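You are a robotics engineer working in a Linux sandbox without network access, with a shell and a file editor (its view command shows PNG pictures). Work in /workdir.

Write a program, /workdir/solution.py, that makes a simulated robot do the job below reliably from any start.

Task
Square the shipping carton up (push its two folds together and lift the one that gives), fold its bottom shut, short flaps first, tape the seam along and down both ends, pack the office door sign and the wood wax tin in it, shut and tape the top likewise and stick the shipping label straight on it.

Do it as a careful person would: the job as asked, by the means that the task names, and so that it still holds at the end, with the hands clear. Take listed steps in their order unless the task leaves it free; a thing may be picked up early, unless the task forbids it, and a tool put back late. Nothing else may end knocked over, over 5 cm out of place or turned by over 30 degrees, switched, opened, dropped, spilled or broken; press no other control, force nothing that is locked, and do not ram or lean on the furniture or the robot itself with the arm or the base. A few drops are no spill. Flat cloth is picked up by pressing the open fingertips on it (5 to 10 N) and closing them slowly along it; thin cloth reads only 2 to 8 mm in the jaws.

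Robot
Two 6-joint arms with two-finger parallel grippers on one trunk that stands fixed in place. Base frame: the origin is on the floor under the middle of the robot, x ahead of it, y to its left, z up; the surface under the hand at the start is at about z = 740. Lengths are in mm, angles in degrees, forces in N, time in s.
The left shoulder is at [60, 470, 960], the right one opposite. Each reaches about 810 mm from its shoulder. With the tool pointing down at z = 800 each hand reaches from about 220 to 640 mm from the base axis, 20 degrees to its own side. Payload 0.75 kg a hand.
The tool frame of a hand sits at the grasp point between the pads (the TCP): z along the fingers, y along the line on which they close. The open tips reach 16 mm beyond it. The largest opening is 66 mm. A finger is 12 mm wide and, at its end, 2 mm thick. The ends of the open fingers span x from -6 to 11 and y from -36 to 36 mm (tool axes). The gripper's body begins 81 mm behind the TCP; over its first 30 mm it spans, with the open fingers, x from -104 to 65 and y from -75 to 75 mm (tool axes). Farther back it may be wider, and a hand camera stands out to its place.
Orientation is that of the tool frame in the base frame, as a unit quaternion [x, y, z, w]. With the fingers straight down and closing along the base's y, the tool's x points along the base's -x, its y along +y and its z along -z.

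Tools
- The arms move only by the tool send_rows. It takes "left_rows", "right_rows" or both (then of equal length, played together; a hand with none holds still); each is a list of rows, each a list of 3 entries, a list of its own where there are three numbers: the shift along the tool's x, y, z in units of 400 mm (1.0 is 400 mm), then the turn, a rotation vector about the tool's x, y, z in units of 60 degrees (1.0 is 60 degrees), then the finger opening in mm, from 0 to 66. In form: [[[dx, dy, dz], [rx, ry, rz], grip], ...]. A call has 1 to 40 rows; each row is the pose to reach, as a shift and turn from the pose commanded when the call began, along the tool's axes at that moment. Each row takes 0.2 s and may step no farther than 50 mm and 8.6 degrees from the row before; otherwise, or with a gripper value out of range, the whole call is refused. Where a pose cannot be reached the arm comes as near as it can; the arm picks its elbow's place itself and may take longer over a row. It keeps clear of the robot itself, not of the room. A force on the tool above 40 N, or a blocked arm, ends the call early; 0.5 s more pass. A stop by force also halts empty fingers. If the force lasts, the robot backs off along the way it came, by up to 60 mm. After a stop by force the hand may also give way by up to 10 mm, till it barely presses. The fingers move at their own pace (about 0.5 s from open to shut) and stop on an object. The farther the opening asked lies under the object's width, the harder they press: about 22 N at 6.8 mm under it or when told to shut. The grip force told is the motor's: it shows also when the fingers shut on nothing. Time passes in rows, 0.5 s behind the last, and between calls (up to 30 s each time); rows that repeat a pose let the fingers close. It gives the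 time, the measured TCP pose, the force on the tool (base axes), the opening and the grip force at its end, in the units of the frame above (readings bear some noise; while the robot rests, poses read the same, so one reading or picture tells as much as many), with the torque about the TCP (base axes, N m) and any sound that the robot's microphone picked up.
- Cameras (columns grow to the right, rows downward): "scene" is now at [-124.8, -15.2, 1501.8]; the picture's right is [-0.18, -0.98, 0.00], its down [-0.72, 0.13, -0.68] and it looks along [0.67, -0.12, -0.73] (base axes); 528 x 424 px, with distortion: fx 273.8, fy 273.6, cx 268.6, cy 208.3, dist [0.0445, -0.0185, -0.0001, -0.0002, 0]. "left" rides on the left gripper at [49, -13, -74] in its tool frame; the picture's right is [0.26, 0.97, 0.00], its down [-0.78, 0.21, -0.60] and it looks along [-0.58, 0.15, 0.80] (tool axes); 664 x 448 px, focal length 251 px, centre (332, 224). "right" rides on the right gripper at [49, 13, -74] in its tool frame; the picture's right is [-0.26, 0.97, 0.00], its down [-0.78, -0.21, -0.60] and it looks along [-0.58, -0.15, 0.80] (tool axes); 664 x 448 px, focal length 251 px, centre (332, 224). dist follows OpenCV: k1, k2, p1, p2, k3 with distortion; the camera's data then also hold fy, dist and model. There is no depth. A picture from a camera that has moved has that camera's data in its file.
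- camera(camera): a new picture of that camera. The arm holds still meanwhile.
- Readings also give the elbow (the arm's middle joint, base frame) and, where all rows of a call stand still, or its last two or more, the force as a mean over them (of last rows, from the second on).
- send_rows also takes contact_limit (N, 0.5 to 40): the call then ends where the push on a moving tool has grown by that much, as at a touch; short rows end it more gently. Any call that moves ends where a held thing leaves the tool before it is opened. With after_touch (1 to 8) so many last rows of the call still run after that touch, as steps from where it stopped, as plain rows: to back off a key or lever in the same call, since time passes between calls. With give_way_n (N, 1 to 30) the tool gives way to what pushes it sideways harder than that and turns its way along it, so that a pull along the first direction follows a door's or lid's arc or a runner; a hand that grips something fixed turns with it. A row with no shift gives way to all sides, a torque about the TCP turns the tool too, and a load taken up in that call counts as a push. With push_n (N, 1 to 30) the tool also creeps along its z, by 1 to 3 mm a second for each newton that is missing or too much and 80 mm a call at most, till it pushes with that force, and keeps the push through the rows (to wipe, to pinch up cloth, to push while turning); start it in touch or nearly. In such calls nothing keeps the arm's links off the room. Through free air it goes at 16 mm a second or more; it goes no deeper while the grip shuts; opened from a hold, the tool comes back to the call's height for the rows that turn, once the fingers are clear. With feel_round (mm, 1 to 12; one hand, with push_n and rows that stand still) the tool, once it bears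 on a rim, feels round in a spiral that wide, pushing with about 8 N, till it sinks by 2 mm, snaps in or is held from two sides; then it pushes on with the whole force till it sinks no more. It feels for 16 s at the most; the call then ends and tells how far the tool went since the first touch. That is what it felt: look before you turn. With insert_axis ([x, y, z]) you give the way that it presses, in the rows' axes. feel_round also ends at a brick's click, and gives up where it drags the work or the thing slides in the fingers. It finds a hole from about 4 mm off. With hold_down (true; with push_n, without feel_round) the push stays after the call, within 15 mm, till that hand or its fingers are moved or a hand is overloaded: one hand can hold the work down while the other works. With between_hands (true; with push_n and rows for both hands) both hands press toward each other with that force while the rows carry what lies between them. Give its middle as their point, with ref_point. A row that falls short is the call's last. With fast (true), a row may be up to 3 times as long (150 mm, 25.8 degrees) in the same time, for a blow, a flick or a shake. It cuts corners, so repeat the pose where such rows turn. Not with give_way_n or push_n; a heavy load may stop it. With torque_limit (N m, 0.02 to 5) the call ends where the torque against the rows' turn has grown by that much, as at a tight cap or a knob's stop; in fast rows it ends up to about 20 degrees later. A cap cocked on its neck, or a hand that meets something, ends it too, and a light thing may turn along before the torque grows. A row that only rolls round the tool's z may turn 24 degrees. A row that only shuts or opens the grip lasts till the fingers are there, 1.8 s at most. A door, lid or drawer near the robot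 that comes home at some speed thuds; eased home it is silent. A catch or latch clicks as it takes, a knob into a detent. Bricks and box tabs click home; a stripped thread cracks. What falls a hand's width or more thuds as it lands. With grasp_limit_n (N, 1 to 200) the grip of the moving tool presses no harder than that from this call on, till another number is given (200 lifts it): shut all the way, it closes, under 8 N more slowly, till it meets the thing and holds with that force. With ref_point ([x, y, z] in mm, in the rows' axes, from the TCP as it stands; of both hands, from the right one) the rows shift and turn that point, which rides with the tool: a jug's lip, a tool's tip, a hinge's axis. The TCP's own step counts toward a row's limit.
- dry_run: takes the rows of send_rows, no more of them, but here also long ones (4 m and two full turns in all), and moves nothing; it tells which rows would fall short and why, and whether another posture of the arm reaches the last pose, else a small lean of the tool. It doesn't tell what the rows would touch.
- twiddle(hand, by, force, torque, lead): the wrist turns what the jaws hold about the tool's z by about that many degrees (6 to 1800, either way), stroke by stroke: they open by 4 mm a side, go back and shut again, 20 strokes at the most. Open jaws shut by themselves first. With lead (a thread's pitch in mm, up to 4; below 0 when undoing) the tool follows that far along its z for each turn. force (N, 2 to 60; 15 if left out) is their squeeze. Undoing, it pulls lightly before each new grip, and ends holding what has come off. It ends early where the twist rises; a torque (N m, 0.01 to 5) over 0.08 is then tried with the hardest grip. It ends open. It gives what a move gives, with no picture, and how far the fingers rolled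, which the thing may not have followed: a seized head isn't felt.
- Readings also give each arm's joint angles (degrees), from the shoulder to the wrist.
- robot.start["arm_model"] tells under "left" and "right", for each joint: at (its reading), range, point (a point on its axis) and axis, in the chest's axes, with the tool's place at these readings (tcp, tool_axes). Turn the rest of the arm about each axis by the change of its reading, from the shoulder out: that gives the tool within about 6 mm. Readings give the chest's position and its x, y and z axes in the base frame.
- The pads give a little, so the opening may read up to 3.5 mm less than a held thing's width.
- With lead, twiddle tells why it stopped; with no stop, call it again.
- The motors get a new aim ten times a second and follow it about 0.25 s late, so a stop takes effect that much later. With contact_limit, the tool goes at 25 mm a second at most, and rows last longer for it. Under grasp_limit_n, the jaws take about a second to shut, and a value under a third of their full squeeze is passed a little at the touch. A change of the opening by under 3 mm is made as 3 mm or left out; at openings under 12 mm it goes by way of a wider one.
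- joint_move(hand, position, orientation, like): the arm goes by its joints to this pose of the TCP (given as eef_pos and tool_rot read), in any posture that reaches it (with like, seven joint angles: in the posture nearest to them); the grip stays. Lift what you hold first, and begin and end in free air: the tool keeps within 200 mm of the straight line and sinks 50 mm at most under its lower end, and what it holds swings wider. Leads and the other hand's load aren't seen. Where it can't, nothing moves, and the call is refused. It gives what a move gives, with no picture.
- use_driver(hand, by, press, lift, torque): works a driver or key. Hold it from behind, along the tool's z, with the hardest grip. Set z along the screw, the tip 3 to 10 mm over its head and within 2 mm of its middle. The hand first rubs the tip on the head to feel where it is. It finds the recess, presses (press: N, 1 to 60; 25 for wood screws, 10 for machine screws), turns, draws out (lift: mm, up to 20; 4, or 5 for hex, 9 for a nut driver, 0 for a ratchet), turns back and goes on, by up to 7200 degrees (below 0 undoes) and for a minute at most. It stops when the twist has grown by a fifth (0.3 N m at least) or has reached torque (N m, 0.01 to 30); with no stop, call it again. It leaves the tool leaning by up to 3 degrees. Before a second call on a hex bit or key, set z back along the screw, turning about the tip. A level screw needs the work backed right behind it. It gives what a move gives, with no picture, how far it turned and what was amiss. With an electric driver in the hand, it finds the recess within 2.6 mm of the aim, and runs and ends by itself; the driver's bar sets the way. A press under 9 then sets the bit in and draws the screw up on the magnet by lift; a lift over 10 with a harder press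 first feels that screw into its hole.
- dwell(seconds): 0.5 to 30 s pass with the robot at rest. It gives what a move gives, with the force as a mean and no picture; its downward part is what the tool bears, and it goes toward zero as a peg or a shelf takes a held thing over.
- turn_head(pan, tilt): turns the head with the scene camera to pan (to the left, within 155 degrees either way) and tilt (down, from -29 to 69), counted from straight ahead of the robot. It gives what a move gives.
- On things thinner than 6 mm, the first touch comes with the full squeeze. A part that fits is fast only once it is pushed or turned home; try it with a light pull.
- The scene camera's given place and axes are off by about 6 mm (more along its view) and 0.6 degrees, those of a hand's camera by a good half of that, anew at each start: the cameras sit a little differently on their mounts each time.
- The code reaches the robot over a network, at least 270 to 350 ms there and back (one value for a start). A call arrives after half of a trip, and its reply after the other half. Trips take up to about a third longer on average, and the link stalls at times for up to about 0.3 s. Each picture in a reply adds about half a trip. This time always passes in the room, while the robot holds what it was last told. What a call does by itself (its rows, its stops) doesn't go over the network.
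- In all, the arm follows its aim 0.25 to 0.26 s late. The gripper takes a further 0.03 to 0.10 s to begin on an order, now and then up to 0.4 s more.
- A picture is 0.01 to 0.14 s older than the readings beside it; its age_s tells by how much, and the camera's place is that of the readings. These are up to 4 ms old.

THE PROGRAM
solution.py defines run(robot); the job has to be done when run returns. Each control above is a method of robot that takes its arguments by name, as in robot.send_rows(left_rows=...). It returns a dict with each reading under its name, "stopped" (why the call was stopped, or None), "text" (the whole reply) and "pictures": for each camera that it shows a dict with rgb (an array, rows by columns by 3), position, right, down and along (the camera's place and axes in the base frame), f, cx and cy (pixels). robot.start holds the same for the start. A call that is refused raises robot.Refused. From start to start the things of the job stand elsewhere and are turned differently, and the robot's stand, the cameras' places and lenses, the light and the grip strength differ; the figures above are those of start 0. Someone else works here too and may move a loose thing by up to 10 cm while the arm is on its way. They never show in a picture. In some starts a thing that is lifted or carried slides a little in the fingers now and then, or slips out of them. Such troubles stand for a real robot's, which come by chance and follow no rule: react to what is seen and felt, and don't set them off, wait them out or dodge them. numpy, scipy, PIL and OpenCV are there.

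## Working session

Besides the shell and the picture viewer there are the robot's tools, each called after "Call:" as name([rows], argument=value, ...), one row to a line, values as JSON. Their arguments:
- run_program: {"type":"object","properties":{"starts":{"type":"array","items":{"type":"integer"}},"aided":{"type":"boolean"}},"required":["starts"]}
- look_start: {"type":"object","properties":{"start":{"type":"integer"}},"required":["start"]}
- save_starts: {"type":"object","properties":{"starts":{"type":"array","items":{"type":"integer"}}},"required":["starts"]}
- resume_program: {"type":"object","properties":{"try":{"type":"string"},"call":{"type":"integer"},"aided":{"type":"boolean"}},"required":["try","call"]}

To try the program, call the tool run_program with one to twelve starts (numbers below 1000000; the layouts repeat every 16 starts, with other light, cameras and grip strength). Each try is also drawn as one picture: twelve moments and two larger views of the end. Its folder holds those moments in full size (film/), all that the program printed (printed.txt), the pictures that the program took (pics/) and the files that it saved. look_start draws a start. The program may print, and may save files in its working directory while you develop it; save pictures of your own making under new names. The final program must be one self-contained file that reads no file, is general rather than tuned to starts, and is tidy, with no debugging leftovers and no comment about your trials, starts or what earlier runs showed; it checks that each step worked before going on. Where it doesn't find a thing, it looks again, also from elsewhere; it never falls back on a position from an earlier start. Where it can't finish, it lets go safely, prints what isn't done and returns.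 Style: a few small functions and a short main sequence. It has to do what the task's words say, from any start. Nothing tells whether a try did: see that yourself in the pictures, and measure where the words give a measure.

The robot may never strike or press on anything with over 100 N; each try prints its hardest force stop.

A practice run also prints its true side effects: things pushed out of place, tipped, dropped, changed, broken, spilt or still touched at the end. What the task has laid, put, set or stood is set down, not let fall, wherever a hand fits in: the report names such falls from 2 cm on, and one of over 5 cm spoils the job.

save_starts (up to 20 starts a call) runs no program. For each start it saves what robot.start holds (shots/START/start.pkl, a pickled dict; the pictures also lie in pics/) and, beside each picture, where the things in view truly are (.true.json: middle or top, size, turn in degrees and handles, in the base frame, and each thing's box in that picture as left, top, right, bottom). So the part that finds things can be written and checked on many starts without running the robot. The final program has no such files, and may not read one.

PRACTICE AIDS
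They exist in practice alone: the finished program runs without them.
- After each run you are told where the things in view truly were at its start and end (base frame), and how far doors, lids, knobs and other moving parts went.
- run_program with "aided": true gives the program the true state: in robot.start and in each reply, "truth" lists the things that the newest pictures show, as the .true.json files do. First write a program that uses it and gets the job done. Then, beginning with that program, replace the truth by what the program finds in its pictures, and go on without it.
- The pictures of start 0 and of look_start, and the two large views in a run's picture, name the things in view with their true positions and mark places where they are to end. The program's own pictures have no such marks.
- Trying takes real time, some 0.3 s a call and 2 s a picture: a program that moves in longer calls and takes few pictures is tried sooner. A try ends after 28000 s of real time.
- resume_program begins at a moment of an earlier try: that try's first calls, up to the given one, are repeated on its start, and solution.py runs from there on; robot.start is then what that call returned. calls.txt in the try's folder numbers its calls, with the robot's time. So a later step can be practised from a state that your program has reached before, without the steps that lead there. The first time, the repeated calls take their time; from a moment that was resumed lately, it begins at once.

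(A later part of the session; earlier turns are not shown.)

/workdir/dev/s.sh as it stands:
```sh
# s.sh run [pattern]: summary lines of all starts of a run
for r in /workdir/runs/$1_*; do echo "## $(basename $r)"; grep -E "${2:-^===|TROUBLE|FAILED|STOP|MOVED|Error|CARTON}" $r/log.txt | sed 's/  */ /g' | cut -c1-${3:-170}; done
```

Call:
run_program(starts=[0,2,8,10,13,15], aided=true)

```text
start 0: the program ran to its end; ended at 936 s after 369 calls; force stops 3, the hardest at 48 N; side effects: none; picture: runs/066_start0/film.png
truly, at the start (base frame, mm): office door sign middle [359.0, 60.0, 752.0], turned -93.0 degrees; shipping carton inside top [462.0, -139.0, 818.0], turned -120.0 degrees; wood wax tin middle [353.0, 209.0, 753.0], turned -148.0 degrees; shipping label middle [562.0, 62.0, 815.0], turned -76.0 degrees; shipping carton back bottom flap middle [349.0, -246.0, 751.0], turned to 0.0 degrees (shut 90.0, open 0.0); shipping carton back wall middle [425.0, -291.0, 751.0], turned to 178.0 degrees (shut 90.0, open 0.0); shipping carton front bottom flap middle [424.0, -117.0, 742.0], turned to 0.0 degrees (shut 90.0, open 0.0); shipping carton left bottom flap middle [445.0, -88.0, 748.0], turned to 0.0 degrees (shut 90.0, open 0.0); shipping carton back top flap middle [502.0, -336.0, 751.0], turned to 0.0 degrees (shut 90.0, open 0.0); shipping carton left wall middle [519.0, -131.0, 748.0], turned to 2.0 degrees (shut 90.0, open 0.0); label feeder middle [587.0, 68.0, 777.0], turned -76.0 degrees; shipping carton front top flap middle [578.0, -206.0, 742.0], turned to 0.0 degrees (shut 90.0, open 0.0); shipping carton left top flap middle [592.0, -174.0, 748.0], turned to 0.0 degrees (shut 90.0, open 0.0); red tape gun middle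 [443.0, -514.0, 769.0], turned 5.0 degrees; leaflet middle [779.0, -286.0, 873.0], turned -99.0 degrees
truly, at the end (base frame, mm): shipping carton middle [384.0, 20.0, 866.0], turned 109.0 degrees; office door sign middle [314.0, 283.0, 752.0], turned 0.0 degrees; shipping carton inside top [311.0, -5.0, 911.0], turned 109.0 degrees; wood wax tin middle [390.0, 332.0, 753.0], turned -102.0 degrees; shipping label middle [467.0, -64.0, 800.0], turned -107.0 degrees; red tape gun middle [455.0, -515.0, 769.0], turned 3.0 degrees; shipping carton right wall middle [275.0, 101.0, 866.0], turned to 89.8 degrees (shut 90.0, open 0.0); shipping carton right bottom flap middle [286.0, 68.0, 928.0], turned to 66.2 degrees (shut 90.0, open 0.0); shipping carton left bottom flap middle [341.0, -93.0, 947.0], turned to 28.4 degrees (shut 90.0, open 0.0); shipping carton left wall middle [347.0, -111.0, 866.0], turned to 89.8 degrees (shut 90.0, open 0.0); shipping carton right top flap middle [275.0, 100.0, 781.0], turned to 1.2 degrees (shut 90.0, open 0.0)
truly, parts that move: shipping carton back bottom flap turns from 90 (shut) to 0 (open) degrees: 0 at the start, -10.2 to 6.2 on the way, -1.2 at the end; shipping carton back wall turns from 90 (shut) to 0 (open) degrees: 178 at the start, 45 to 178 on the way, 90 at the end; shipping carton front bottom flap turns from 90 (shut) to 0 (open) degrees: 0 at the start, -63.3 to 5.6 on the way, -34.3 at the end; shipping carton left bottom flap turns from 90 (shut) to 0 (open) degrees: 0 at the start, -0.6 to 109.3 on the way, 28.4 at the end; shipping carton back top flap turns from 90 (shut) to 0 (open) degrees: 0 at the start, -2.5 to 1.4 on the way, -0.6 at the end; shipping carton left wall turns from 90 (shut) to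 0 (open) degrees: 2 at the start, 2 to 135 on the way, 89.8 at the end; shipping carton front top flap turns from 90 (shut) to 0 (open) degrees: 0 at the start, 0 to 18.3 on the way, 8.3 at the end; shipping carton left top flap turns from 90 (shut) to 0 (open) degrees: 0 at the start, -1.5 to 0 on the way, -1.2 at the end
Trouble: stopped in row 5 (left hand): the force on the tool passed its limit at 48 N (the readings are from after the stop); the commanded pose is now the measured one
Trouble: the carton has been moved
Trouble: the flap was missed
Trouble: stopped in row 21 (left hand): the arm was blocked (hand on something outside); the commanded pose is now the measured one
Trouble: stopped in row 20 (left hand): the arm was blocked (hand on something outside); the commanded pose is now the measured one
Trouble: stopped in row 19 (right hand): the force on the tool passed its limit at 41 N (the readings are from after the stop); the commanded pose is now the measured one
Trouble: stopped in row 1 (right hand): the force on the tool passed its limit at 48 N (the readings are from after the stop); the commanded pose is now the measured one
FAILED at shut and tape the bottom
step 5 936s

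start 2: the program ran to its end; ended at 1096 s after 488 calls; force stops 2, the hardest at 42 N; side effects: none; picture: runs/066_start2/film.png
truly, at the start (base frame, mm): shipping carton middle [355.0, -152.0, 742.0], turned -75.0 degrees; office door sign middle [345.0, 70.0, 752.0], turned -141.0 degrees; shipping carton inside top [312.0, -164.0, 818.0], turned -75.0 degrees; wood wax tin middle [294.0, 224.0, 753.0], turned -170.0 degrees; shipping label middle [480.0, 108.0, 815.0], turned -103.0 degrees; shipping carton back top flap middle [479.0, -273.0, 751.0], turned to 0.0 degrees (shut 90.0, open 0.0); shipping carton back wall middle [394.0, -297.0, 751.0], turned to 178.0 degrees (shut 90.0, open 0.0); shipping carton front top flap middle [440.0, -129.0, 742.0], turned to 0.0 degrees (shut 90.0, open 0.0); shipping carton back bottom flap middle [308.0, -320.0, 751.0], turned to 0.0 degrees (shut 90.0, open 0.0); shipping carton left top flap middle [427.0, -96.0, 748.0], turned to 0.0 degrees (shut 90.0, open 0.0); shipping carton left wall middle [345.0, -118.0, 748.0], turned to 2.0 degrees (shut 90.0, open 0.0); label feeder middle [506.0, 102.0, 777.0], turned -103.0 degrees; shipping carton front bottom flap middle [269.0, -175.0, 742.0], turned to 0.0 degrees (shut 90.0, open 0.0); shipping carton left bottom flap middle [263.0, -140.0, 748.0], turned to 0.0 degrees (shut 90.0, open 0.0); leaflet middle [715.0, -195.0, 873.0], turned -96.0 degrees; red tape gun middle [450.0, -567.0, 769.0], turned 7.0 degrees
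truly, at the end (base frame, mm): shipping carton middle [442.0, 32.0, 866.0], turned 167.0 degrees; office door sign middle [294.0, 281.0, 752.0], turned 0.0 degrees; shipping carton inside top [425.0, -43.0, 911.0], turned 167.0 degrees; wood wax tin middle [383.0, 327.0, 753.0], turned -96.0 degrees; shipping label middle [480.0, 108.0, 815.0], turned -103.0 degrees; red tape gun middle [452.0, -566.0, 769.0], turned 10.0 degrees; shipping carton back bottom flap middle [410.0, -118.0, 955.0], turned to 1.5 degrees (shut 90.0, open 0.0)
truly, parts that move: shipping carton back top flap turns from 90 (shut) to 0 (open) degrees: 0 at the start, -1.4 to 1.9 on the way, 0.3 at the end; shipping carton back wall turns from 90 (shut) to 0 (open) degrees: 178 at the start, 45 to 178 on the way, 89.2 at the end; shipping carton front top flap turns from 90 (shut) to 0 (open) degrees: 0 at the start, 0 to 12.7 on the way, 4.8 at the end; shipping carton back bottom flap turns from 90 (shut) to 0 (open) degrees: 0 at the start, -9.5 to 12.2 on the way, 1.5 at the end; shipping carton left top flap turns from 90 (shut) to 0 (open) degrees: 0 at the start, 0 to 1.5 on the way, 1.3 at the end; shipping carton left wall turns from 90 (shut) to 0 (open) degrees: 2 at the start, 2 to 135 on the way, 90.8 at the end; shipping carton front bottom flap turns from 90 (shut) to 0 (open) degrees: 0 at the start, -6 to 8.1 on the way, 0.5 at the end; shipping carton left bottom flap turns from 90 (shut) to 0 (open) degrees: 0 at the start, -0.6 to 153.3 on the way, 91.9 at the end
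Trouble: the carton does not stand up
Trouble: the carton does not stand up
Trouble: the carton does not stand up
Trouble: stopped in row 21 (left hand): the arm was blocked (hand on something outside); the commanded pose is now the measured one
Trouble: stopped in row 20 (left hand): the arm was blocked (hand on something outside); the commanded pose is now the measured one
Trouble: stopped in row 19 (right hand): the force on the tool passed its limit at 40 N (the readings are from after the stop); the commanded pose is now the measured one
Trouble: stopped in row 22 (right hand): the force on the tool passed its limit at 42 N (the readings are from after the stop); the commanded pose is now the measured one
FAILED at shut and tape the bottom
step 5 1096s

start 8: the program ran to its end; ended at 801 s after 386 calls; force stops 0; side effects: none; picture: runs/066_start8/film.png
truly, at the start (base frame, mm): shipping carton middle [401.0, -87.0, 742.0], turned -72.0 degrees; office door sign middle [406.0, 142.0, 752.0], turned -7.0 degrees; shipping carton inside top [358.0, -101.0, 818.0], turned -72.0 degrees; wood wax tin middle [423.0, 258.0, 753.0], turned -49.0 degrees; shipping label middle [599.0, 179.0, 815.0], turned -117.0 degrees; shipping carton left bottom flap middle [309.0, -80.0, 748.0], turned to 0.0 degrees (shut 90.0, open 0.0); shipping carton front bottom flap middle [316.0, -115.0, 742.0], turned to 0.0 degrees (shut 90.0, open 0.0); shipping carton left wall middle [390.0, -54.0, 748.0], turned to 2.0 degrees (shut 90.0, open 0.0); shipping carton left top flap middle [470.0, -27.0, 748.0], turned to 0.0 degrees (shut 90.0, open 0.0); shipping carton back bottom flap middle [363.0, -257.0, 751.0], turned to 0.0 degrees (shut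 90.0, open 0.0); shipping carton front top flap middle [485.0, -59.0, 742.0], turned to 0.0 degrees (shut 90.0, open 0.0); shipping carton back wall middle [448.0, -229.0, 751.0], turned to 178.0 degrees (shut 90.0, open 0.0); label feeder middle [622.0, 167.0, 777.0], turned -117.0 degrees; shipping carton back top flap middle [532.0, -202.0, 751.0], turned to 0.0 degrees (shut 90.0, open 0.0)
truly, at the end (base frame, mm): shipping carton middle [350.0, -87.0, 742.0], turned -77.0 degrees; office door sign middle [506.0, 324.0, 752.0], turned 0.0 degrees; shipping carton inside top [307.0, -97.0, 818.0], turned -77.0 degrees; wood wax tin middle [344.0, 311.0, 753.0], turned -18.0 degrees; shipping label middle [599.0, 179.0, 815.0], turned -117.0 degrees; shipping carton right bottom flap middle [308.0, -287.0, 744.0], turned to -0.0 degrees (shut 90.0, open 0.0); shipping carton back bottom flap middle [297.0, -253.0, 751.0], turned to 0.0 degrees (shut 90.0, open 0.0); shipping carton right wall middle [391.0, -268.0, 744.0], turned to 2.0 degrees (shut 90.0, open 0.0); red tape gun middle [507.0, -455.0, 769.0], turned -4.0 degrees; shipping carton back wall middle [383.0, -234.0, 751.0], turned to 178.0 degrees (shut 90.0, open 0.0)
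truly, parts that move: shipping carton left bottom flap turns from 90 (shut) to 0 (open) degrees: 0 at the start, 0 to 0 on the way, 0 at the end; shipping carton front bottom flap turns from 90 (shut) to 0 (open) degrees: 0 at the start, 0 to 0.1 on the way, 0.1 at the end; shipping carton left wall turns from 90 (shut) to 0 (open) degrees: 2 at the start, 2 to 2 on the way, 2 at the end; shipping carton left top flap turns from 90 (shut) to 0 (open) degrees: 0 at the start, 0 to 0 on the way, 0 at the end; shipping carton back bottom flap turns from 90 (shut) to 0 (open) degrees: 0 at the start, 0 to 0 on the way, 0 at the end; shipping carton front top flap turns from 90 (shut) to 0 (open) degrees: 0 at the start, 0 to 0.1 on the way, 0.1 at the end; shipping carton back wall turns from 90 (shut) to 0 (open) degrees: 178 at the start, 178 to 178 on the way, 178 at the end; shipping carton back top flap turns from 90 (shut) to 0 (open) degrees: 0 at the start, 0 to 0 on the way, 0 at the end
Trouble: the carton does not stand up
Trouble: the carton does not stand up
Trouble: the carton does not stand up
Trouble: the carton does not stand up
FAILED at open the carton
step 3 801s

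start 10: the program ran to its end; ended at 740 s after 306 calls; force stops 1, the hardest at 42 N; side effects: none; picture: runs/066_start10/film.png
truly, at the start (base frame, mm): office door sign middle [439.0, 135.0, 752.0], turned -179.0 degrees; shipping carton inside top [466.0, -121.0, 818.0], turned -128.0 degrees; wood wax tin middle [360.0, 17.0, 753.0], turned 102.0 degrees; shipping label middle [595.0, 135.0, 815.0], turned -126.0 degrees; shipping carton back bottom flap middle [338.0, -211.0, 751.0], turned to 0.0 degrees (shut 90.0, open 0.0); shipping carton back wall middle [408.0, -266.0, 751.0], turned to 178.0 degrees (shut 90.0, open 0.0); shipping carton front bottom flap middle [431.0, -93.0, 742.0], turned to 0.0 degrees (shut 90.0, open 0.0); shipping carton left bottom flap middle [456.0, -68.0, 748.0], turned to 0.0 degrees (shut 90.0, open 0.0); shipping carton back top flap middle [478.0, -321.0, 751.0], turned to 0.0 degrees (shut 90.0, open 0.0); shipping carton left wall middle [523.0, -121.0, 748.0], turned to 2.0 degrees (shut 90.0, open 0.0); shipping carton front top flap middle [571.0, -203.0, 742.0], turned to 0.0 degrees (shut 90.0, open 0.0); shipping carton left top flap middle [589.0, -173.0, 748.0], turned to 0.0 degrees (shut 90.0, open 0.0); label feeder middle [616.0, 120.0, 777.0], turned -126.0 degrees
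truly, at the end (base frame, mm): shipping carton middle [345.0, 67.0, 866.0], turned 157.0 degrees; office door sign middle [391.0, 320.0, 752.0], turned 180.0 degrees; shipping carton inside top [315.0, -4.0, 911.0], turned 157.0 degrees; wood wax tin middle [528.0, 314.0, 753.0], turned 159.0 degrees; shipping label middle [595.0, 135.0, 815.0], turned -126.0 degrees; shipping carton front bottom flap middle [344.0, 66.0, 955.0], turned to 0.5 degrees (shut 90.0, open 0.0); shipping carton right bottom flap middle [239.0, 27.0, 932.0], turned to 60.7 degrees (shut 90.0, open 0.0); red tape gun middle [525.0, -544.0, 769.0], turned 17.0 degrees; shipping carton back bottom flap middle [279.0, -74.0, 955.0], turned to -1.9 degrees (shut 90.0, open 0.0); shipping carton right wall middle [209.0, 41.0, 866.0], turned to 87.8 degrees (shut 90.0, open 0.0)
truly, parts that move: shipping carton back bottom flap turns from 90 (shut) to 0 (open) degrees: 0 at the start, -9.1 to 0 on the way, -1.9 at the end; shipping carton back wall turns from 90 (shut) to 0 (open) degrees: 178 at the start, 45 to 178 on the way, 92.2 at the end; shipping carton front bottom flap turns from 90 (shut) to 0 (open) degrees: 0 at the start, -7.5 to 0.5 on the way, 0.5 at the end; shipping carton left bottom flap turns from 90 (shut) to 0 (open) degrees: 0 at the start, -10.1 to 28.4 on the way, -2 at the end; shipping carton back top flap turns from 90 (shut) to 0 (open) degrees: 0 at the start, -2 to 1.7 on the way, 0.9 at the end; shipping carton left wall turns from 90 (shut) to 0 (open) degrees: 2 at the start, 2 to 135 on the way, 87.8 at the end; shipping carton front top flap turns from 90 (shut) to 0 (open) degrees: 0 at the start, -1.5 to 3.7 on the way, 0.7 at the end; shipping carton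 left top flap turns from 90 (shut) to 0 (open) degrees: 0 at the start, 0 to 0 on the way, 0 at the end
Trouble: the carton does not stand up
Trouble: stopped in row 24 (right hand): the force on the tool passed its limit at 42 N (the readings are from after the stop); the commanded pose is now the measured one
Trouble: the carton is not as it should be
Trouble: the carton is not as it should be
Trouble: the carton is not as it should be
FAILED at shut and tape the bottom
step 5 739s

start 13: the program ran to its end; ended at 479 s after 216 calls; force stops 2, the hardest at 44 N; side effects: none; picture: runs/066_start13/film.png
truly, at the start (base frame, mm): shipping carton middle [469.0, -147.0, 742.0], turned -75.0 degrees; office door sign middle [474.0, 88.0, 752.0], turned 19.0 degrees; shipping carton inside top [426.0, -158.0, 818.0], turned -75.0 degrees; wood wax tin middle [444.0, 184.0, 753.0], turned 113.0 degrees; shipping label middle [640.0, 133.0, 815.0], turned -108.0 degrees; shipping carton left bottom flap middle [378.0, -135.0, 748.0], turned to 0.0 degrees (shut 90.0, open 0.0); shipping carton front bottom flap middle [383.0, -170.0, 742.0], turned to 0.0 degrees (shut 90.0, open 0.0); shipping carton left wall middle [460.0, -113.0, 748.0], turned to 2.0 degrees (shut 90.0, open 0.0); shipping carton back bottom flap middle [421.0, -315.0, 751.0], turned to 0.0 degrees (shut 90.0, open 0.0); shipping carton left top flap middle [542.0, -92.0, 748.0], turned to 0.0 degrees (shut 90.0, open 0.0); shipping carton front top flap middle [555.0, -125.0, 742.0], turned to 0.0 degrees (shut 90.0, open 0.0); shipping carton back wall middle [507.0, -292.0, 751.0], turned to 178.0 degrees (shut 90.0, open 0.0); shipping carton back top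 flap middle [593.0, -270.0, 751.0], turned to 0.0 degrees (shut 90.0, open 0.0)
truly, at the end (base frame, mm): shipping carton middle [492.0, 120.0, 866.0], turned 158.0 degrees; office door sign middle [560.0, 321.0, 752.0], turned 0.0 degrees; shipping carton inside top [463.0, 49.0, 911.0], turned 158.0 degrees; wood wax tin middle [395.0, 318.0, 753.0], turned 150.0 degrees; shipping label middle [640.0, 133.0, 815.0], turned -108.0 degrees; shipping carton right bottom flap middle [352.0, 93.0, 944.0], turned to 34.2 degrees (shut 90.0, open 0.0); shipping carton right wall middle [336.0, 108.0, 866.0], turned to 68.5 degrees (shut 90.0, open 0.0); shipping carton front bottom flap middle [492.0, 121.0, 955.0], turned to -1.3 degrees (shut 90.0, open 0.0); shipping carton right top flap middle [336.0, 108.0, 781.0], turned to -0.4 degrees (shut 90.0, open 0.0)
truly, parts that move: shipping carton left bottom flap turns from 90 (shut) to 0 (open) degrees: 0 at the start, -2.3 to 21.9 on the way, 8.8 at the end; shipping carton front bottom flap turns from 90 (shut) to 0 (open) degrees: 0 at the start, -5.6 to 1.2 on the way, -1.3 at the end; shipping carton left wall turns from 90 (shut) to 0 (open) degrees: 2 at the start, 2 to 135 on the way, 68.5 at the end; shipping carton back bottom flap turns from 90 (shut) to 0 (open) degrees: 0 at the start, -32.9 to 0 on the way, -12.3 at the end; shipping carton left top flap turns from 90 (shut) to 0 (open) degrees: 0 at the start, -1.3 to 0 on the way, -1.3 at the end; shipping carton front top flap turns from 90 (shut) to 0 (open) degrees: 0 at the start, 0 to 19.4 on the way, 8.1 at the end; shipping carton back wall turns from 90 (shut) to 0 (open) degrees: 178 at the start, 45 to 178 on the way, 111.5 at the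 end; shipping carton back top flap turns from 90 (shut) to 0 (open) degrees: 0 at the start, -20.1 to 0 on the way, -8.2 at the end
Trouble: stopped in row 1 (right hand): the force on the tool passed its limit at 44 N (the readings are from after the stop); the commanded pose is now the measured one
Trouble: the carton is not as it should be
Trouble: the carton is not as it should be
Trouble: the carton is not as it should be
FAILED at shut and tape the bottom
step 5 479s

start 15: the program ran to its end; ended at 699 s after 291 calls; force stops 1, the hardest at 42 N; side effects: order box back bottom is still touched; picture: runs/066_start15/film.png
truly, at the start (base frame, mm): shipping carton middle [342.0, -142.0, 742.0], turned -80.0 degrees; office door sign middle [339.0, 63.0, 752.0], turned -7.0 degrees; shipping carton inside top [299.0, -150.0, 818.0], turned -80.0 degrees; wood wax tin middle [290.0, 171.0, 753.0], turned -168.0 degrees; shipping label middle [505.0, 130.0, 815.0], turned -102.0 degrees; shipping carton left wall middle [336.0, -108.0, 748.0], turned to 2.0 degrees (shut 90.0, open 0.0); shipping carton front top flap middle [430.0, -127.0, 742.0], turned to 0.0 degrees (shut 90.0, open 0.0); shipping carton left top flap middle [420.0, -93.0, 748.0], turned to 0.0 degrees (shut 90.0, open 0.0); shipping carton back wall middle [368.0, -290.0, 751.0], turned to 178.0 degrees (shut 90.0, open 0.0); shipping carton back top flap middle [456.0, -275.0, 751.0], turned to 0.0 degrees (shut 90.0, open 0.0); shipping carton front bottom flap middle [255.0, -158.0, 742.0], turned to 0.0 degrees (shut 90.0, open 0.0); shipping carton left bottom flap middle [253.0, -122.0, 748.0], turned to 0.0 degrees (shut 90.0, open 0.0); shipping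 carton back bottom flap middle [281.0, -305.0, 751.0], turned to 0.0 degrees (shut 90.0, open 0.0); label feeder middle [531.0, 125.0, 777.0], turned -102.0 degrees; leaflet middle [730.0, -264.0, 873.0], turned -83.0 degrees
truly, at the end (base frame, mm): shipping carton middle [334.0, -391.0, 916.0], turned -164.0 degrees; office door sign middle [315.0, 263.0, 752.0], turned -3.0 degrees; shipping carton inside top [290.0, -436.0, 979.0], turned -164.0 degrees; wood wax tin middle [396.0, 317.0, 753.0], turned -130.0 degrees; shipping label middle [506.0, 130.0, 815.0], turned -102.0 degrees; shipping carton back bottom flap middle [251.0, -479.0, 1047.0], turned to -1.4 degrees (shut 90.0, open 0.0); shipping carton back wall middle [310.0, -521.0, 995.0], turned to 87.6 degrees (shut 90.0, open 0.0); shipping carton right bottom flap middle [226.0, -442.0, 940.0], turned to 67.3 degrees (shut 90.0, open 0.0); shipping carton left bottom flap middle [346.0, -421.0, 1031.0], turned to 93.3 degrees (shut 90.0, open 0.0); shipping carton front bottom flap middle [275.0, -349.0, 968.0], turned to 0.2 degrees (shut 90.0, open 0.0); shipping carton left wall middle [403.0, -432.0, 1029.0], turned to 92.4 degrees (shut 90.0, open 0.0); shipping carton back top flap middle [369.0, -563.0, 944.0], turned to 0.5 degrees (shut 90.0, open 0.0); shipping carton left top flap middle [459.0, -473.0, 980.0], turned to 0.4 degrees (shut 90.0, open 0.0); shipping carton front top flap middle [393.0, -436.0, 867.0], turned to 4.5 degrees (shut 90.0, open 0.0); red tape gun middle [377.0, -593.0, 769.0], turned 18.0 degrees
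truly, parts that move: shipping carton left wall turns from 90 (shut) to 0 (open) degrees: 2 at the start, 2 to 135 on the way, 92.4 at the end; shipping carton front top flap turns from 90 (shut) to 0 (open) degrees: 0 at the start, 0 to 13.6 on the way, 4.5 at the end; shipping carton left top flap turns from 90 (shut) to 0 (open) degrees: 0 at the start, -0.4 to 0.5 on the way, 0.4 at the end; shipping carton back wall turns from 90 (shut) to 0 (open) degrees: 178 at the start, 45 to 178 on the way, 87.6 at the end; shipping carton back top flap turns from 90 (shut) to 0 (open) degrees: 0 at the start, -2.9 to 0.6 on the way, 0.5 at the end; shipping carton front bottom flap turns from 90 (shut) to 0 (open) degrees: 0 at the start, -6.6 to 7.1 on the way, 0.2 at the end; shipping carton left bottom flap turns from 90 (shut) to 0 (open) degrees: 0 at the start, -2 to 155.6 on the way, 93.3 at the end; shipping carton back bottom flap turns from 90 (shut) to 0 (open) degrees: 0 at the start, -5.4 to 13 on the way, -1.4 at the end
Trouble: stopped in row 22 (left hand): the arm was blocked (hand on something outside); the commanded pose is now the measured one
Trouble: stopped in row 21 (left hand): the arm was blocked (hand on something outside); the commanded pose is now the measured one
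Trouble: stopped in row 21 (left hand): the arm was blocked (hand on something outside); the commanded pose is now the measured one
Trouble: stopped in row 22 (right hand): the force on the tool passed its limit at 42 N (the readings are from after the stop); the commanded pose is now the measured one
FAILED at shut and tape the bottom
step 5 699s
```

```bash
cd /workdir; sh dev/s.sh 066 '^=== [3-9]|TROUBLE' 90 | grep -v "not as it" | head -60;  awk '/^=== 3/{f=1} f' runs/066_start8/log.txt | grep -E "CARTON|drag" | sed 's/  */ /g; s/ lw=2//' | cut -c1-110 | head -22
```

```text
## 066_start0
*** TROUBLE stopped in row 5 (left hand): the force on the tool passed its limit at 48 N (
=== 3 open the carton #113 229s
*** TROUBLE the carton has been moved
*** TROUBLE the flap was missed
=== 4 square it up #191 399s
=== 5 shut and tape the bottom #206 442s
*** TROUBLE stopped in row 21 (left hand): the arm was blocked (hand on something outside)
*** TROUBLE stopped in row 20 (left hand): the arm was blocked (hand on something outside)
*** TROUBLE stopped in row 19 (right hand): the force on the tool passed its limit at 41 N
*** TROUBLE stopped in row 1 (right hand): the force on the tool passed its limit at 48 N 
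## 066_start10
=== 3 open the carton #84 172s
*** TROUBLE the carton does not stand up
=== 4 square it up #214 465s
=== 5 shut and tape the bottom #229 509s
*** TROUBLE stopped in row 24 (right hand): the force on the tool passed its limit at 42 N
## 066_start13
=== 3 open the carton #84 167s
=== 4 square it up #147 306s
=== 5 shut and tape the bottom #162 350s
*** TROUBLE stopped in row 1 (right hand): the force on the tool passed its limit at 44 N 
## 066_start15
=== 3 open the carton #75 135s
=== 4 square it up #184 374s
=== 5 shut and tape the bottom #199 415s
*** TROUBLE stopped in row 22 (left hand): the arm was blocked (hand on something outside)
*** TROUBLE stopped in row 21 (left hand): the arm was blocked (hand on something outside)
*** TROUBLE stopped in row 21 (left hand): the arm was blocked (hand on something outside)
*** TROUBLE stopped in row 22 (right hand): the force on the tool passed its limit at 42 N
## 066_start2
=== 3 open the carton #79 155s
*** TROUBLE the carton does not stand up
*** TROUBLE the carton does not stand up
*** TROUBLE the carton does not stand up
=== 4 square it up #381 770s
=== 5 shut and tape the bottom #396 812s
*** TROUBLE stopped in row 21 (left hand): the arm was blocked (hand on something outside)
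*** TROUBLE stopped in row 20 (left hand): the arm was blocked (hand on something outside)
*** TROUBLE stopped in row 19 (right hand): the force on the tool passed its limit at 40 N
*** TROUBLE stopped in row 22 (right hand): the force on the tool passed its limit at 42 N
## 066_start8
=== 3 open the carton #82 157s
*** TROUBLE the carton does not stand up
*** TROUBLE the carton does not stand up
*** TROUBLE the carton does not stand up
*** TROUBLE the carton does not stand up
 CARTON lying 0.86 [405 -91 -72 2] err [4 -4 0] C[401 -87 742] y-72 t0
#84 163s drag R[423 -168 828] e[-5 -6 -8] F[-4 -3 0] w66 C[401 -87 742] y-72 t0
#86 166s drag R[428 -163 774] e[0 -1 -4] F[0 0 1] w66 C[401 -87 742] y-72 t0
#87 168s drag R[428 -162 770] e[0 -1 -8] F[0 -2 13] w66 C[401 -87 742] y-72 t0
#88 171s drag R[366 -165 770] e[10 -3 -6] F[6 3 7] w66 C[359 -86 742] y-79 t0
#89 173s drag R[358 -173 823] e[-6 -8 -23] F[1 -1 -2] w66 C[356 -88 742] y-79 t0
 CARTON lying 0.63 [359 -91 -79 2] err [3 -3 0] C[356 -88 742] y-79 t0
#93 183s drag R[368 -171 828] e[-6 -6 -8] F[-3 -3 0] w66 C[356 -88 742] y-79 t0
#95 186s drag R[372 -166 775] e[-1 -2 -3] F[0 0 1] w66 C[356 -88 742] y-79 t0
#96 188s drag R[373 -165 770] e[-1 0 -8] F[-2 -2 11] w66 C[357 -87 742] y-79 t0
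#97 190s drag R[363 -165 770] e[7 -3 -6] F[5 1 9] w66 C[357 -87 742] y-79 t0
#98 192s drag R[358 -172 823] e[-6 -7 -23] F[1 0 -1] w66 C[354 -90 742] y-79 t0
 CARTON lying 0.63 [357 -93 -79 2] err [3 -3 0] C[354 -90 742] y-79 t0
#102 202s drag R[367 -172 829] e[-5 -6 -7] F[-3 -2 0] w66 C[354 -90 742] y-79 t0
#104 205s drag R[372 -168 775] e[0 -2 -3] F[0 1 1] w66 C[354 -90 742] y-79 t0
#105 207s drag R[372 -167 770] e[0 -1 -8] F[-2 -2 12] w66 C[354 -89 742] y-79 t0
#106 209s drag R[363 -167 771] e[7 -6 -6] F[1 -2 8] w66 C[354 -89 742] y-79 t0
#107 211s drag R[357 -173 825] e[-7 -8 -21] F[0 -1 -2] w66 C[354 -89 742] y-78 t0
 CARTON lying 0.64 [357 -92 -79 2] err [3 -3 -1] C[354 -89 742] y-78 t0
#111 221s drag R[367 -172 829] e[-5 -6 -7] F[-3 -3 0] w66 C[354 -89 742] y-78 t0
#113 224s drag R[371 -168 775] e[-1 -2 -3] F[1 1 1] w66 C[354 -89 742] y-78 t0
#114 226s drag R[372 -167 770] e[0 -1 -8] F[-2 -4 13] w66 C[355 -88 742] y-78 t0
```

```bash
cd /workdir; for s in 13 15; do awk '/^=== 5/{f=1} f{print} /TROUBLE/&&f{exit}' runs/066_start$s/log.txt | sed 's/  */ /g' | grep -v "pic " | cut -c1-220; done
```

```text
=== 5 shut and tape the bottom #162 350s
 CARTON inverted 0.60 [407 -91 -39 87 -3 0 -1 1] err [4 -1 0] Bbf=-3 C[454 -32 866] y141 t90
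#164 358s fold_short_flaps L[261 241 1058] e[-2 3 -7] F[-1 2 -2] w0 R[481 -231 1051] e[-1 -3 -9] F[-3 -2 -2] w0 Bbf=-3 C[454 -32 866] y141 t90 fbf=-1 lw=88 rbf=2
#165 364s fold_short_flaps L[288 49 1050] e[2 2 -10] F[-1 4 -2] w0 R[520 -190 1049] e[0 -2 -10] F[-6 -3 -3] w0 Bbf=-3 C[454 -32 866] y141 t90 fbf=-1 lw=88 rbf=2
#166 366s fold_short_flaps L[292 5 1048] e[1 3 -11] F[-1 5 -3] w0 R[520 -190 1049] e[0 -2 -9] F[-6 -3 -2] w0 Bbf=-3 C[454 -32 866] y141 t90 fbf=-1 lw=88 rbf=2
#168 368s fold_short_flaps L[292 5 967] e[1 2 -17] F[2 -4 1] w0 R[522 -190 974] e[0 -4 -9] F[-5 -2 -1] w0 Bbf=-3 C[454 -32 866] y141 t90 fbf=-1 lw=88 rbf=2
#169 370s fold_short_flaps L[292 2 971] e[1 0 -13] F[2 -3 0] w0 R[522 -186 978] e[0 1 -5] F[0 0 0] w0 Bbf=-3 C[454 -32 866] y141 t90 fbf=-1 lw=88 rbf=2
#170 376s fold_short_flaps L[344 -45 952] e[9 -5 68] F[-9 18 34] w0 R[492 -150 927] e[11 5 41] F[3 0 31] w0 Bbf=-33 Btf=-15 C[462 -2 865] y158 t90 fbf=-5 ftf=12 lbf=22 ltf=-1 lw=71 rbf=64
#172 382s fold_short_flaps L[326 -15 1121] e[0 10 53] F[2 -1 -1] w0 R[486 -161 1101] e[1 -3 33] F[-1 -1 -3] w0 Bbf=-16 Btf=-2 C[451 7 866] y155 t90 fbf=-1 ftf=2 lbf=9 ltf=-1 lw=74 rbf=34
#173 388s carton L[284 190 1110] e[-3 11 36] F[1 -2 1] w0 R[255 -461 1075] e[0 -5 5] F[1 1 1] w0 Bbf=-16 C[451 7 866] y155 t90 fbf=-1 ftf=2 lbf=9 lw=74 rbf=34
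#174 394s carton L[243 396 1086] e[-6 12 15] F[2 -1 1] w0 R[229 -494 1071] e[-1 -4 1] F[1 1 1] w0 Bbf=-16 C[451 7 866] y155 t90 rbf=34
#175 396s carton L[234 444 1080] e[-6 14 10] F[0 -1 1] w0 R[229 -494 1071] e[-1 -4 1] F[1 0 0] w0 Bbf=-16 C[451 7 866] y155 t90
 CARTON inverted 0.45 [414 -57 -24 81 -16 90 1 90] Bbf=-16 C[451 7 866] y155 t90
#177 403s shut_long_flaps L[346 262 1095] e[-6 17 33] F[-1 2 -2] w0 R[366 -181 1079] e[3 -8 25] F[-4 -3 -2] w0 Bbf=-16 Btf=-2 C[451 7 866] y155 t90 fbf=-1 ftf=2 lbf=9 ltf=-1 lw=74 rbf=34
#178 409s shut_long_flaps L[459 85 1111] e[-2 19 56] F[-3 3 -2] w0 R[367 -181 1080] e[3 -8 26] F[-4 -3 -1] w0 Bbf=-16 Btf=-2 C[451 7 866] y155 t90 fbf=-1 ftf=2 lbf=9 ltf=-1 lw=74 rbf=34
#179 410s shut_long_flaps L[462 78 1112] e[-3 18 58] F[-3 4 -2] w0 R[367 -181 1080] e[3 -8 27] F[-4 -1 -1] w0 Bbf=-16 Btf=-2 C[451 7 866] y155 t90 fbf=-1 ftf=2 lbf=9 ltf=-1 lw=74 rbf=34
#181 413s shut_long_flaps L[471 69 1036] e[1 9 59] F[-4 4 -2] w0 R[368 -177 998] e[9 -2 21] F[4 2 0] w0 Bbf=-16 Btf=-2 C[451 7 866] y155 t90 fbf=-1 ftf=2 lbf=9 ltf=-1 lw=74 rbf=34
#182 414s shut_long_flaps L[473 61 1028] e[3 1 51] F[-3 4 -2] w0 R[359 -173 997] e[0 1 20] F[-1 -2 0] w0 Bbf=-16 Btf=-2 C[451 7 866] y155 t90 fbf=-1 ftf=2 lbf=9 ltf=-1 lw=74 rbf=34
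#183 421s shut_long_flaps L[415 -36 984] e[15 -4 62] F[1 2 7] w0 R[416 -67 1000] e[-12 16 78] F[-17 -10 29] w0 Bbf=-4 Btf=-20 C[486 79 863] y150 t90 fbf=-1 ftf=19 lbf=9 lw=80 rbf=34
#184 424s shut_long_flaps L[399 -10 990] e[43 21 51] F[5 10 -2] w42 Bbf=-4 Btf=-20 C[486 79 863] y150 t90 fbf=-1 ftf=19 lbf=9 lw=80 rbf=34
#185 425s shut_long_flaps L[398 -13 990] e[43 18 50] F[1 20 4] w41 Bbf=-6 Btf=-20 C[486 79 863] y150 t90 fbf=-1 ftf=19 lbf=9 lw=80 rbf=34
#186 426s shut_long_flaps L[400 -15 988] e[-19 -28 -27] F[4 -4 2] w44 STOP row 1 (right hand): the force on the tool passed its limit Bbf=-11 Btf=-12 C[484 85 866] y157 t90 fbf=-1 ftf=10 lbf=9 ltf=-1 lw=75 rbf=34
*** TROUBLE stopped in row 1 (right hand): the force on the tool passed its limit at 44 N (the readings are from after the stop); the commanded pose is now the measured one
=== 5 shut and tape the bottom #199 415s
 CARTON inverted 0.75 [340 -91 -40 89 -2 0 -1 0] err [-2 3 0] Bbf=-2 C[392 -36 866] y140 t90 lw=90
#201 423s fold_short_flaps L[234 245 1058] e[0 4 -7] F[-1 3 -1] w0 R[416 -241 1052] e[-1 -4 -9] F[-4 -2 -2] w0 Bbf=-2 C[392 -36 866] y140 t90 fbf=-2 ftf=2 lw=90
#202 429s fold_short_flaps L[228 55 1050] e[0 4 -10] F[-1 5 -2] w0 R[455 -190 1049] e[1 -2 -10] F[-5 -3 -3] w0 Bbf=-2 C[392 -36 866] y140 t90 fbf=-2 ftf=2 lw=90
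#203 431s fold_short_flaps L[226 7 1048] e[0 2 -10] F[-2 6 -3] w0 R[455 -190 1049] e[1 -2 -10] F[-4 -3 -3] w0 Bbf=-2 C[392 -36 866] y140 t90 fbf=-2 ftf=2 lw=90
#205 433s fold_short_flaps L[227 6 979] e[1 0 -4] F[1 -1 2] w0 R[454 -188 968] e[0 -1 -16] F[4 4 0] w0 Bbf=-2 C[392 -36 866] y140 t90 fbf=-2 ftf=2 lw=90
#206 434s fold_short_flaps L[226 6 979] e[0 0 -5] F[0 1 0] w0 R[455 -189 975] e[1 -1 -9] F[3 2 0] w0 Bbf=-2 C[392 -36 866] y140 t90 fbf=-2 ftf=2 lw=90
#207 440s fold_short_flaps L[277 -47 912] e[7 -8 28] F[3 -3 20] w0 R[403 -144 892] e[-9 9 5] F[-1 3 3] w0 C[393 -36 866] y140 t90 fbf=-1 ftf=2 lbf=154 lw=89 rbf=112
#209 453s fold_short_flaps L[263 -26 1050] e[2 -2 -19] F[2 -3 0] w0 R[417 -157 1068] e[-2 1 -1] F[-5 -3 -2] w0 Btf=-1 C[391 -31 866] y137 t90 fbf=-1 ftf=2 lbf=94 lw=90 rbf=68
#210 459s carton L[251 176 1065] e[0 -4 -7] F[1 -4 1] w0 R[266 -427 1069] e[0 0 -3] F[2 1 2] w0 C[391 -31 866] y137 t90 fbf=-1 ftf=2 lbf=94 lw=90 rbf=68
#211 465s carton L[242 380 1069] e[0 -3 -1] F[1 -1 2] w0 R[231 -490 1069] e[1 0 -1] F[1 1 0] w0 C[391 -31 866] y137 t90 fbf=-1 lbf=94 lw=90 rbf=68
#212 467s carton L[240 429 1068] e[0 -1 -2] F[2 -1 3] w0 R[231 -490 1068] e[1 0 -2] F[1 0 1] w0 C[391 -31 866] y137 t90 lbf=94 lw=90
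 CARTON inverted 0.63 [334 -84 -43 89 0 90 -2 90] err [-5 4 0] C[391 -31 866] y137 t90 lbf=94 lw=90
#214 474s shut_long_flaps L[320 244 1053] e[-2 4 -9] F[-3 2 -1] w0 R[245 -201 1048] e[-1 -3 -8] F[-2 -3 -1] w0 Btf=-1 C[391 -31 866] y137 t90 fbf=-1 ftf=2 lbf=94 lw=90 rbf=68
#215 480s shut_long_flaps L[402 54 1042] e[-1 4 -13] F[-3 3 -1] w0 R[248 -179 1047] e[0 -3 -7] F[-2 -1 -1] w0 Btf=-1 C[391 -31 866] y137 t90 fbf=-1 ftf=2 lbf=94 lw=90 rbf=68
#216 482s shut_long_flaps L[421 13 1041] e[1 4 -13] F[-3 4 -1] w0 R[248 -179 1047] e[0 -3 -7] F[-2 -2 0] w0 Btf=-1 C[391 -31 866] y137 t90 fbf=-1 ftf=2 lbf=94 lw=90 rbf=68
#218 484s shut_long_flaps L[425 15 965] e[0 7 -12] F[-4 6 -1] w0 R[244 -177 977] e[1 -1 0] F[1 0 2] w0 Btf=-1 C[391 -31 866] y137 t90 fbf=-1 ftf=2 lbf=94 lw=90 rbf=68
#219 486s shut_long_flaps L[424 7 972] e[0 -1 -4] F[-4 4 0] w0 Btf=-1 C[391 -31 866] y137 t90 fbf=-1 ftf=2 lbf=94 lw=90 rbf=68
#220 491s shut_long_flaps L[420 -8 988] e[1 -7 9] F[-2 6 -2] w0 R[299 -126 984] e[0 0 -1] F[2 0 4] w0 STOP row 22 (left hand): the arm was blocked (hand on something Bbf=8 C[416 -14 866] y136 t90 fbf=5 ftf=8 lbf=94 lw=90
*** TROUBLE stopped in row 22 (left hand): the arm was blocked (hand on something outside); the commanded pose is now the measured one
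```

```bash
cd /workdir; ls dev/old; grep -n -A3 "#170" runs/066_start13/log.txt | cut -c1-260; grep -n "def fold_short" -A48 dev/old/*.py | cut -d- -f3- | cut -c1-170 | tail -60
```

```text
core.py
dbg.py
job.py
motion.py
vision.py
146:#170 376s fold_short_flaps L[344 -45 952] e[9 -5 68] F[-9 18 34] w0 R[492 -150 927] e[11 5 41] F[3 0 31] w0  Bbf=-33 Btf=-15 C[462 -2 865] y158 t90 fbf=-5 ftf=12 lbf=22 ltf=-1 lw=71 rbf=64
147-#172 382s fold_short_flaps L[326 -15 1121] e[0 10 53] F[2 -1 -1] w0 R[486 -161 1101] e[1 -3 33] F[-1 -1 -3] w0  Bbf=-16 Btf=-2 C[451 7 866] y155 t90 fbf=-1 ftf=2 lbf=9 ltf=-1 lw=74 rbf=34
148-#173 388s carton L[284 190 1110] e[-3 11 36] F[1 -2 1] w0 R[255 -461 1075] e[0 -5 5] F[1 1 1] w0  Bbf=-16 C[451 7 866] y155 t90 fbf=-1 ftf=2 lbf=9 lw=74 rbf=34
149-#174 394s carton L[243 396 1086] e[-6 12 15] F[2 -1 1] w0 R[229 -494 1071] e[-1 -4 1] F[1 1 1] w0  Bbf=-16 C[451 7 866] y155 t90 rbf=34
dev/old/job.py:284:def fold_short_flaps(bot, box):
    """Holds both short flaps far past level for a while, so that they spring back no higher than level."""
    def at(u, z, lean=0, push=0):
        tips = {h: box(u * MIRROR[h], 0, z - 8) for h in HANDS}
        return {h: pushing(h, tips[h], leaning(box, h, lean), box.u * MIRROR[h] * push, 0) for h in HANDS}

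    arc = [(112 - 53 * sin(a) + 7 * cos(a), 53 * cos(a) + 4 * sin(a), 12 - a / 6) for a in (0, 30, 45, 60, 75)]
    bot.fly(**at(146, 130, 12))
    bot.move(**at(146, 55, 12))
    bot.settle(*HANDS, tolerance=4, tries=1)
    bot.move(**together(*[at(*p) for p in arc + [(74, -10), (76, -30), (83, -43, -3, 4)]]), step=8)
    bot.call('dwell', seconds=9)
    bot.move(**together(at(78, -30), at(80, 60), at(100, 140, 12)), step=20)


def shut_long_flaps(bot, box):
    """Folds both long flaps down and leaves the left hand pressing on both, astride the seam."""
    bot.fly(**on_long_flaps(box, -22, 1, 150))
    bot.move(**together(on_long_flaps(box, -35, 1, 110), on_long_flaps(box, -48, 1, 72)))
    bot.settle(*HANDS, tolerance=4, tries=1)
    for st in (((-20, 2), (0, 4)), ((20, 6),), ((40, 6),), ((60, 6),), ((80, 4), (102, 0))):
        bot.move(**together(*[on_long_flaps(box, a, 1, push=push) for a, push in st]), step=7)
    bot.picture('scene')
    R = leaning(box, 'left', 38)
    bot.move(left=[tip_at(box(-42, 20, 6), R), tip_at(box(-55, 0, 6), R, 44)], step=6, hold=1)
    bot.settle('left', tolerance=3, tries=2)
    bot.picture('left')
    bot.move(left=pushing('left', box(-55, 0, -3), R, -Z * 14), step=6)
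    bot.move(right=tip_at(box(90, -30, 120), leaning(box, 'right', 38)))


ROLLER = V(141.5, -50.5, 0)


class Taper:
    """The tape gun in the right hand."""

    def __init__(self, bot, box):
        self.bot, self.box, self.bias = bot, box, np.zeros(3)
        self.measure()

    def measure(self):
        pitch, x, z = tgrip(self.bot)
        self.axes, self.point = rot(Y, -pitch) @ frame(-Z, -Y), V(x, -17, z)

    def pose(self, u, z, slope, along=0, up=0):
        """The tool's pose with the roller at (u, z) on the seam, pushing with (along, up), the gun rising at that slope."""
        box = self.box
        x, y = box.u * cos(slope) - Z * sin(slope), box.u * sin(slope) + Z * cos(slope)
```

```bash
cd /workdir; for s in 0 2 10; do awk '/^=== 5/{f=1} f{print} /TROUBLE/&&f{exit}' runs/066_start$s/log.txt | sed 's/  */ /g' | grep -v "pic \| carton L" | awk 'NR==2||NR>6' | cut -c1-200; done; ls runs/066_start15/film
```

```text
 CARTON inverted 0.71 [336 -84 -37 86 -2 3 0 -3] err [-5 -6 0] Bbf=-1 C[390 -20 866] y143 t90 lbf=1 lw=86
#213 461s fold_short_flaps L[217 7 977] e[1 2 -7] F[1 0 0] w0 R[456 -176 975] e[1 -1 -9] F[7 5 0] w0 Bbf=-1 C[390 -20 866] y143 t90 fbf=-1 ftf=1 lbf=1 lw=86 rbf=-1
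#214 467s fold_short_flaps L[272 -42 916] e[11 -6 31] F[-1 7 19] w0 R[407 -132 924] e[-4 11 38] F[-3 1 39] w0 Btf=-2 C[382 -4 866] y149 t90 fbf=-1 ftf=4 lbf=109 lw=87 rbf=110
#216 480s fold_short_flaps L[256 -26 1054] e[2 -4 -15] F[2 -6 1] w0 R[415 -146 1067] e[-4 1 -2] F[-6 -3 -3] w0 C[377 -3 866] y146 t90 fbf=-1 ftf=2 lbf=63 lw=90 rbf=66
 CARTON inverted 0.68 [327 -73 -34 89 0 90 -1 73] err [-7 -6 0] C[377 -3 866] y146 t90 lbf=63 lw=90
#221 500s shut_long_flaps L[312 250 1053] e[-1 5 -10] F[-1 2 -2] w0 R[253 -203 1049] e[-1 -3 -6] F[-3 -2 -2] w0 C[377 -3 866] y146 t90 fbf=-1 ftf=2 lbf=63 lw=90 rbf=66
#222 507s shut_long_flaps L[386 65 1042] e[0 4 -13] F[-1 3 -2] w0 R[256 -181 1049] e[0 -3 -5] F[-2 -1 -2] w0 C[377 -3 866] y146 t90 fbf=-1 ftf=2 lbf=63 lw=90 rbf=66
#223 508s shut_long_flaps L[398 37 1040] e[0 5 -14] F[-3 4 -1] w0 R[256 -181 1049] e[0 -3 -5] F[-4 0 0] w0 C[377 -3 866] y146 t90 fbf=-1 ftf=2 lbf=63 lw=90 rbf=66
#225 510s shut_long_flaps L[401 35 964] e[-1 2 -12] F[-3 5 -1] w0 R[252 -177 977] e[0 1 0] F[0 0 0] w0 C[377 -3 866] y146 t90 fbf=-1 ftf=2 lbf=63 lw=90 rbf=66
#226 512s shut_long_flaps L[402 32 969] e[-1 -1 -8] F[-2 4 0] w0 C[377 -3 866] y146 t90 fbf=-1 ftf=2 lbf=63 lw=90 rbf=66
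#227 516s shut_long_flaps L[410 14 990] e[2 -3 9] F[-2 6 0] w0 R[301 -121 985] e[1 1 -1] F[0 -1 4] w0 STOP row 21 (left hand): the arm was blocked (hand on something Bbf=6 C[408 12 866] y143 t90 fbf=5
*** TROUBLE stopped in row 21 (left hand): the arm was blocked (hand on something outside); the commanded pose is now the measured one
 CARTON inverted 0.60 [334 -89 -40 88 -6 0 0 -1] err [6 -3 0] Bbf=-5 C[378 -28 866] y140 t90 lw=88
#403 831s fold_short_flaps L[220 9 977] e[1 3 -7] F[1 1 0] w0 R[448 -183 976] e[-1 0 -8] F[6 3 0] w0 Bbf=-5 C[378 -28 866] y140 t90 fbf=-2 ftf=2 lw=88 rbf=-1
#404 836s fold_short_flaps L[270 -46 915] e[8 -9 31] F[4 -5 20] w0 R[396 -141 893] e[-10 9 7] F[-1 2 3] w0 Bbf=-3 C[377 -26 866] y140 t90 fbf=-1 ftf=2 lbf=150 lw=89 rbf=112
#406 849s fold_short_flaps L[256 -27 1051] e[2 -4 -18] F[1 -3 0] w0 R[410 -154 1066] e[-3 0 -3] F[-5 -4 -2] w0 Bbf=-3 C[377 -22 866] y139 t90 fbf=-1 ftf=2 lbf=93 lw=89 rbf=68
 CARTON inverted 0.62 [332 -82 -41 89 -4 90 -1 72] err [6 -3 0] Bbf=-3 C[377 -22 866] y139 t90 lbf=93 lw=89
#411 870s shut_long_flaps L[317 247 1053] e[-1 4 -10] F[-2 3 -1] w0 R[248 -193 1046] e[-1 -4 -8] F[-2 -3 -2] w0 Bbf=-3 C[377 -22 866] y139 t90 fbf=-1 ftf=2 lbf=93 lw=89 rbf=68
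#412 877s shut_long_flaps L[399 60 1043] e[2 4 -12] F[-2 4 -1] w0 R[249 -182 1046] e[0 -3 -8] F[-2 -2 -2] w0 Bbf=-3 C[377 -22 866] y139 t90 fbf=-1 ftf=2 lbf=93 lw=89 rbf=68
#413 879s shut_long_flaps L[417 19 1040] e[2 4 -14] F[-4 3 -1] w0 R[249 -182 1046] e[-1 -3 -8] F[-2 -1 -1] w0 Bbf=-3 C[377 -22 866] y139 t90 fbf=-1 ftf=2 lbf=93 lw=89 rbf=68
#415 881s shut_long_flaps L[419 18 965] e[0 4 -11] F[-3 6 -1] w0 R[248 -179 974] e[3 -1 -2] F[1 0 1] w0 Bbf=-3 C[377 -22 866] y139 t90 fbf=-1 ftf=2 lbf=93 lw=89 rbf=68
#416 882s shut_long_flaps L[419 14 970] e[-1 0 -7] F[-3 4 -2] w0 Bbf=-3 C[377 -22 866] y139 t90 fbf=-1 ftf=2 lbf=93 lw=89 rbf=68
#417 887s shut_long_flaps L[419 -2 989] e[1 -4 8] F[-2 6 -1] w0 R[298 -128 984] e[0 1 0] F[2 1 4] w0 STOP row 21 (left hand): the arm was blocked (hand on something Bbf=6 C[405 -3 866] y138 t90 fbf=7 
*** TROUBLE stopped in row 21 (left hand): the arm was blocked (hand on something outside); the commanded pose is now the measured one
 CARTON inverted 0.72 [357 -89 -39 88 -3 0 -1 1] err [5 3 1] Bbf=-3 C[403 -34 866] y140 t90 lw=89
#236 529s fold_short_flaps L[241 7 979] e[-1 1 -5] F[-1 1 -1] w0 R[471 -184 975] e[-2 -1 -9] F[-2 -2 -2] w0 Bbf=-3 C[403 -34 866] y140 t90 fbf=-1 ftf=2 lw=89
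#237 535s fold_short_flaps L[304 -38 917] e[-2 -2 3] F[-2 1 2] w0 R[424 -134 925] e[-2 3 7] F[1 0 3] w0 STOP row 24 (right hand): the force on the tool passed its limit Bbf=-3 Btf=-2 C[359 9 866] y148
*** TROUBLE stopped in row 24 (right hand): the force on the tool passed its limit at 42 N (the readings are from after the stop); the commanded pose is now the measured one
00_0s.png
01_78s.png
02_108s.png
03_172s.png
04_235s.png
05_327s.png
06_368s.png
07_417s.png
08_483s.png
09_580s.png
10_627s.png
11_699s.png
```

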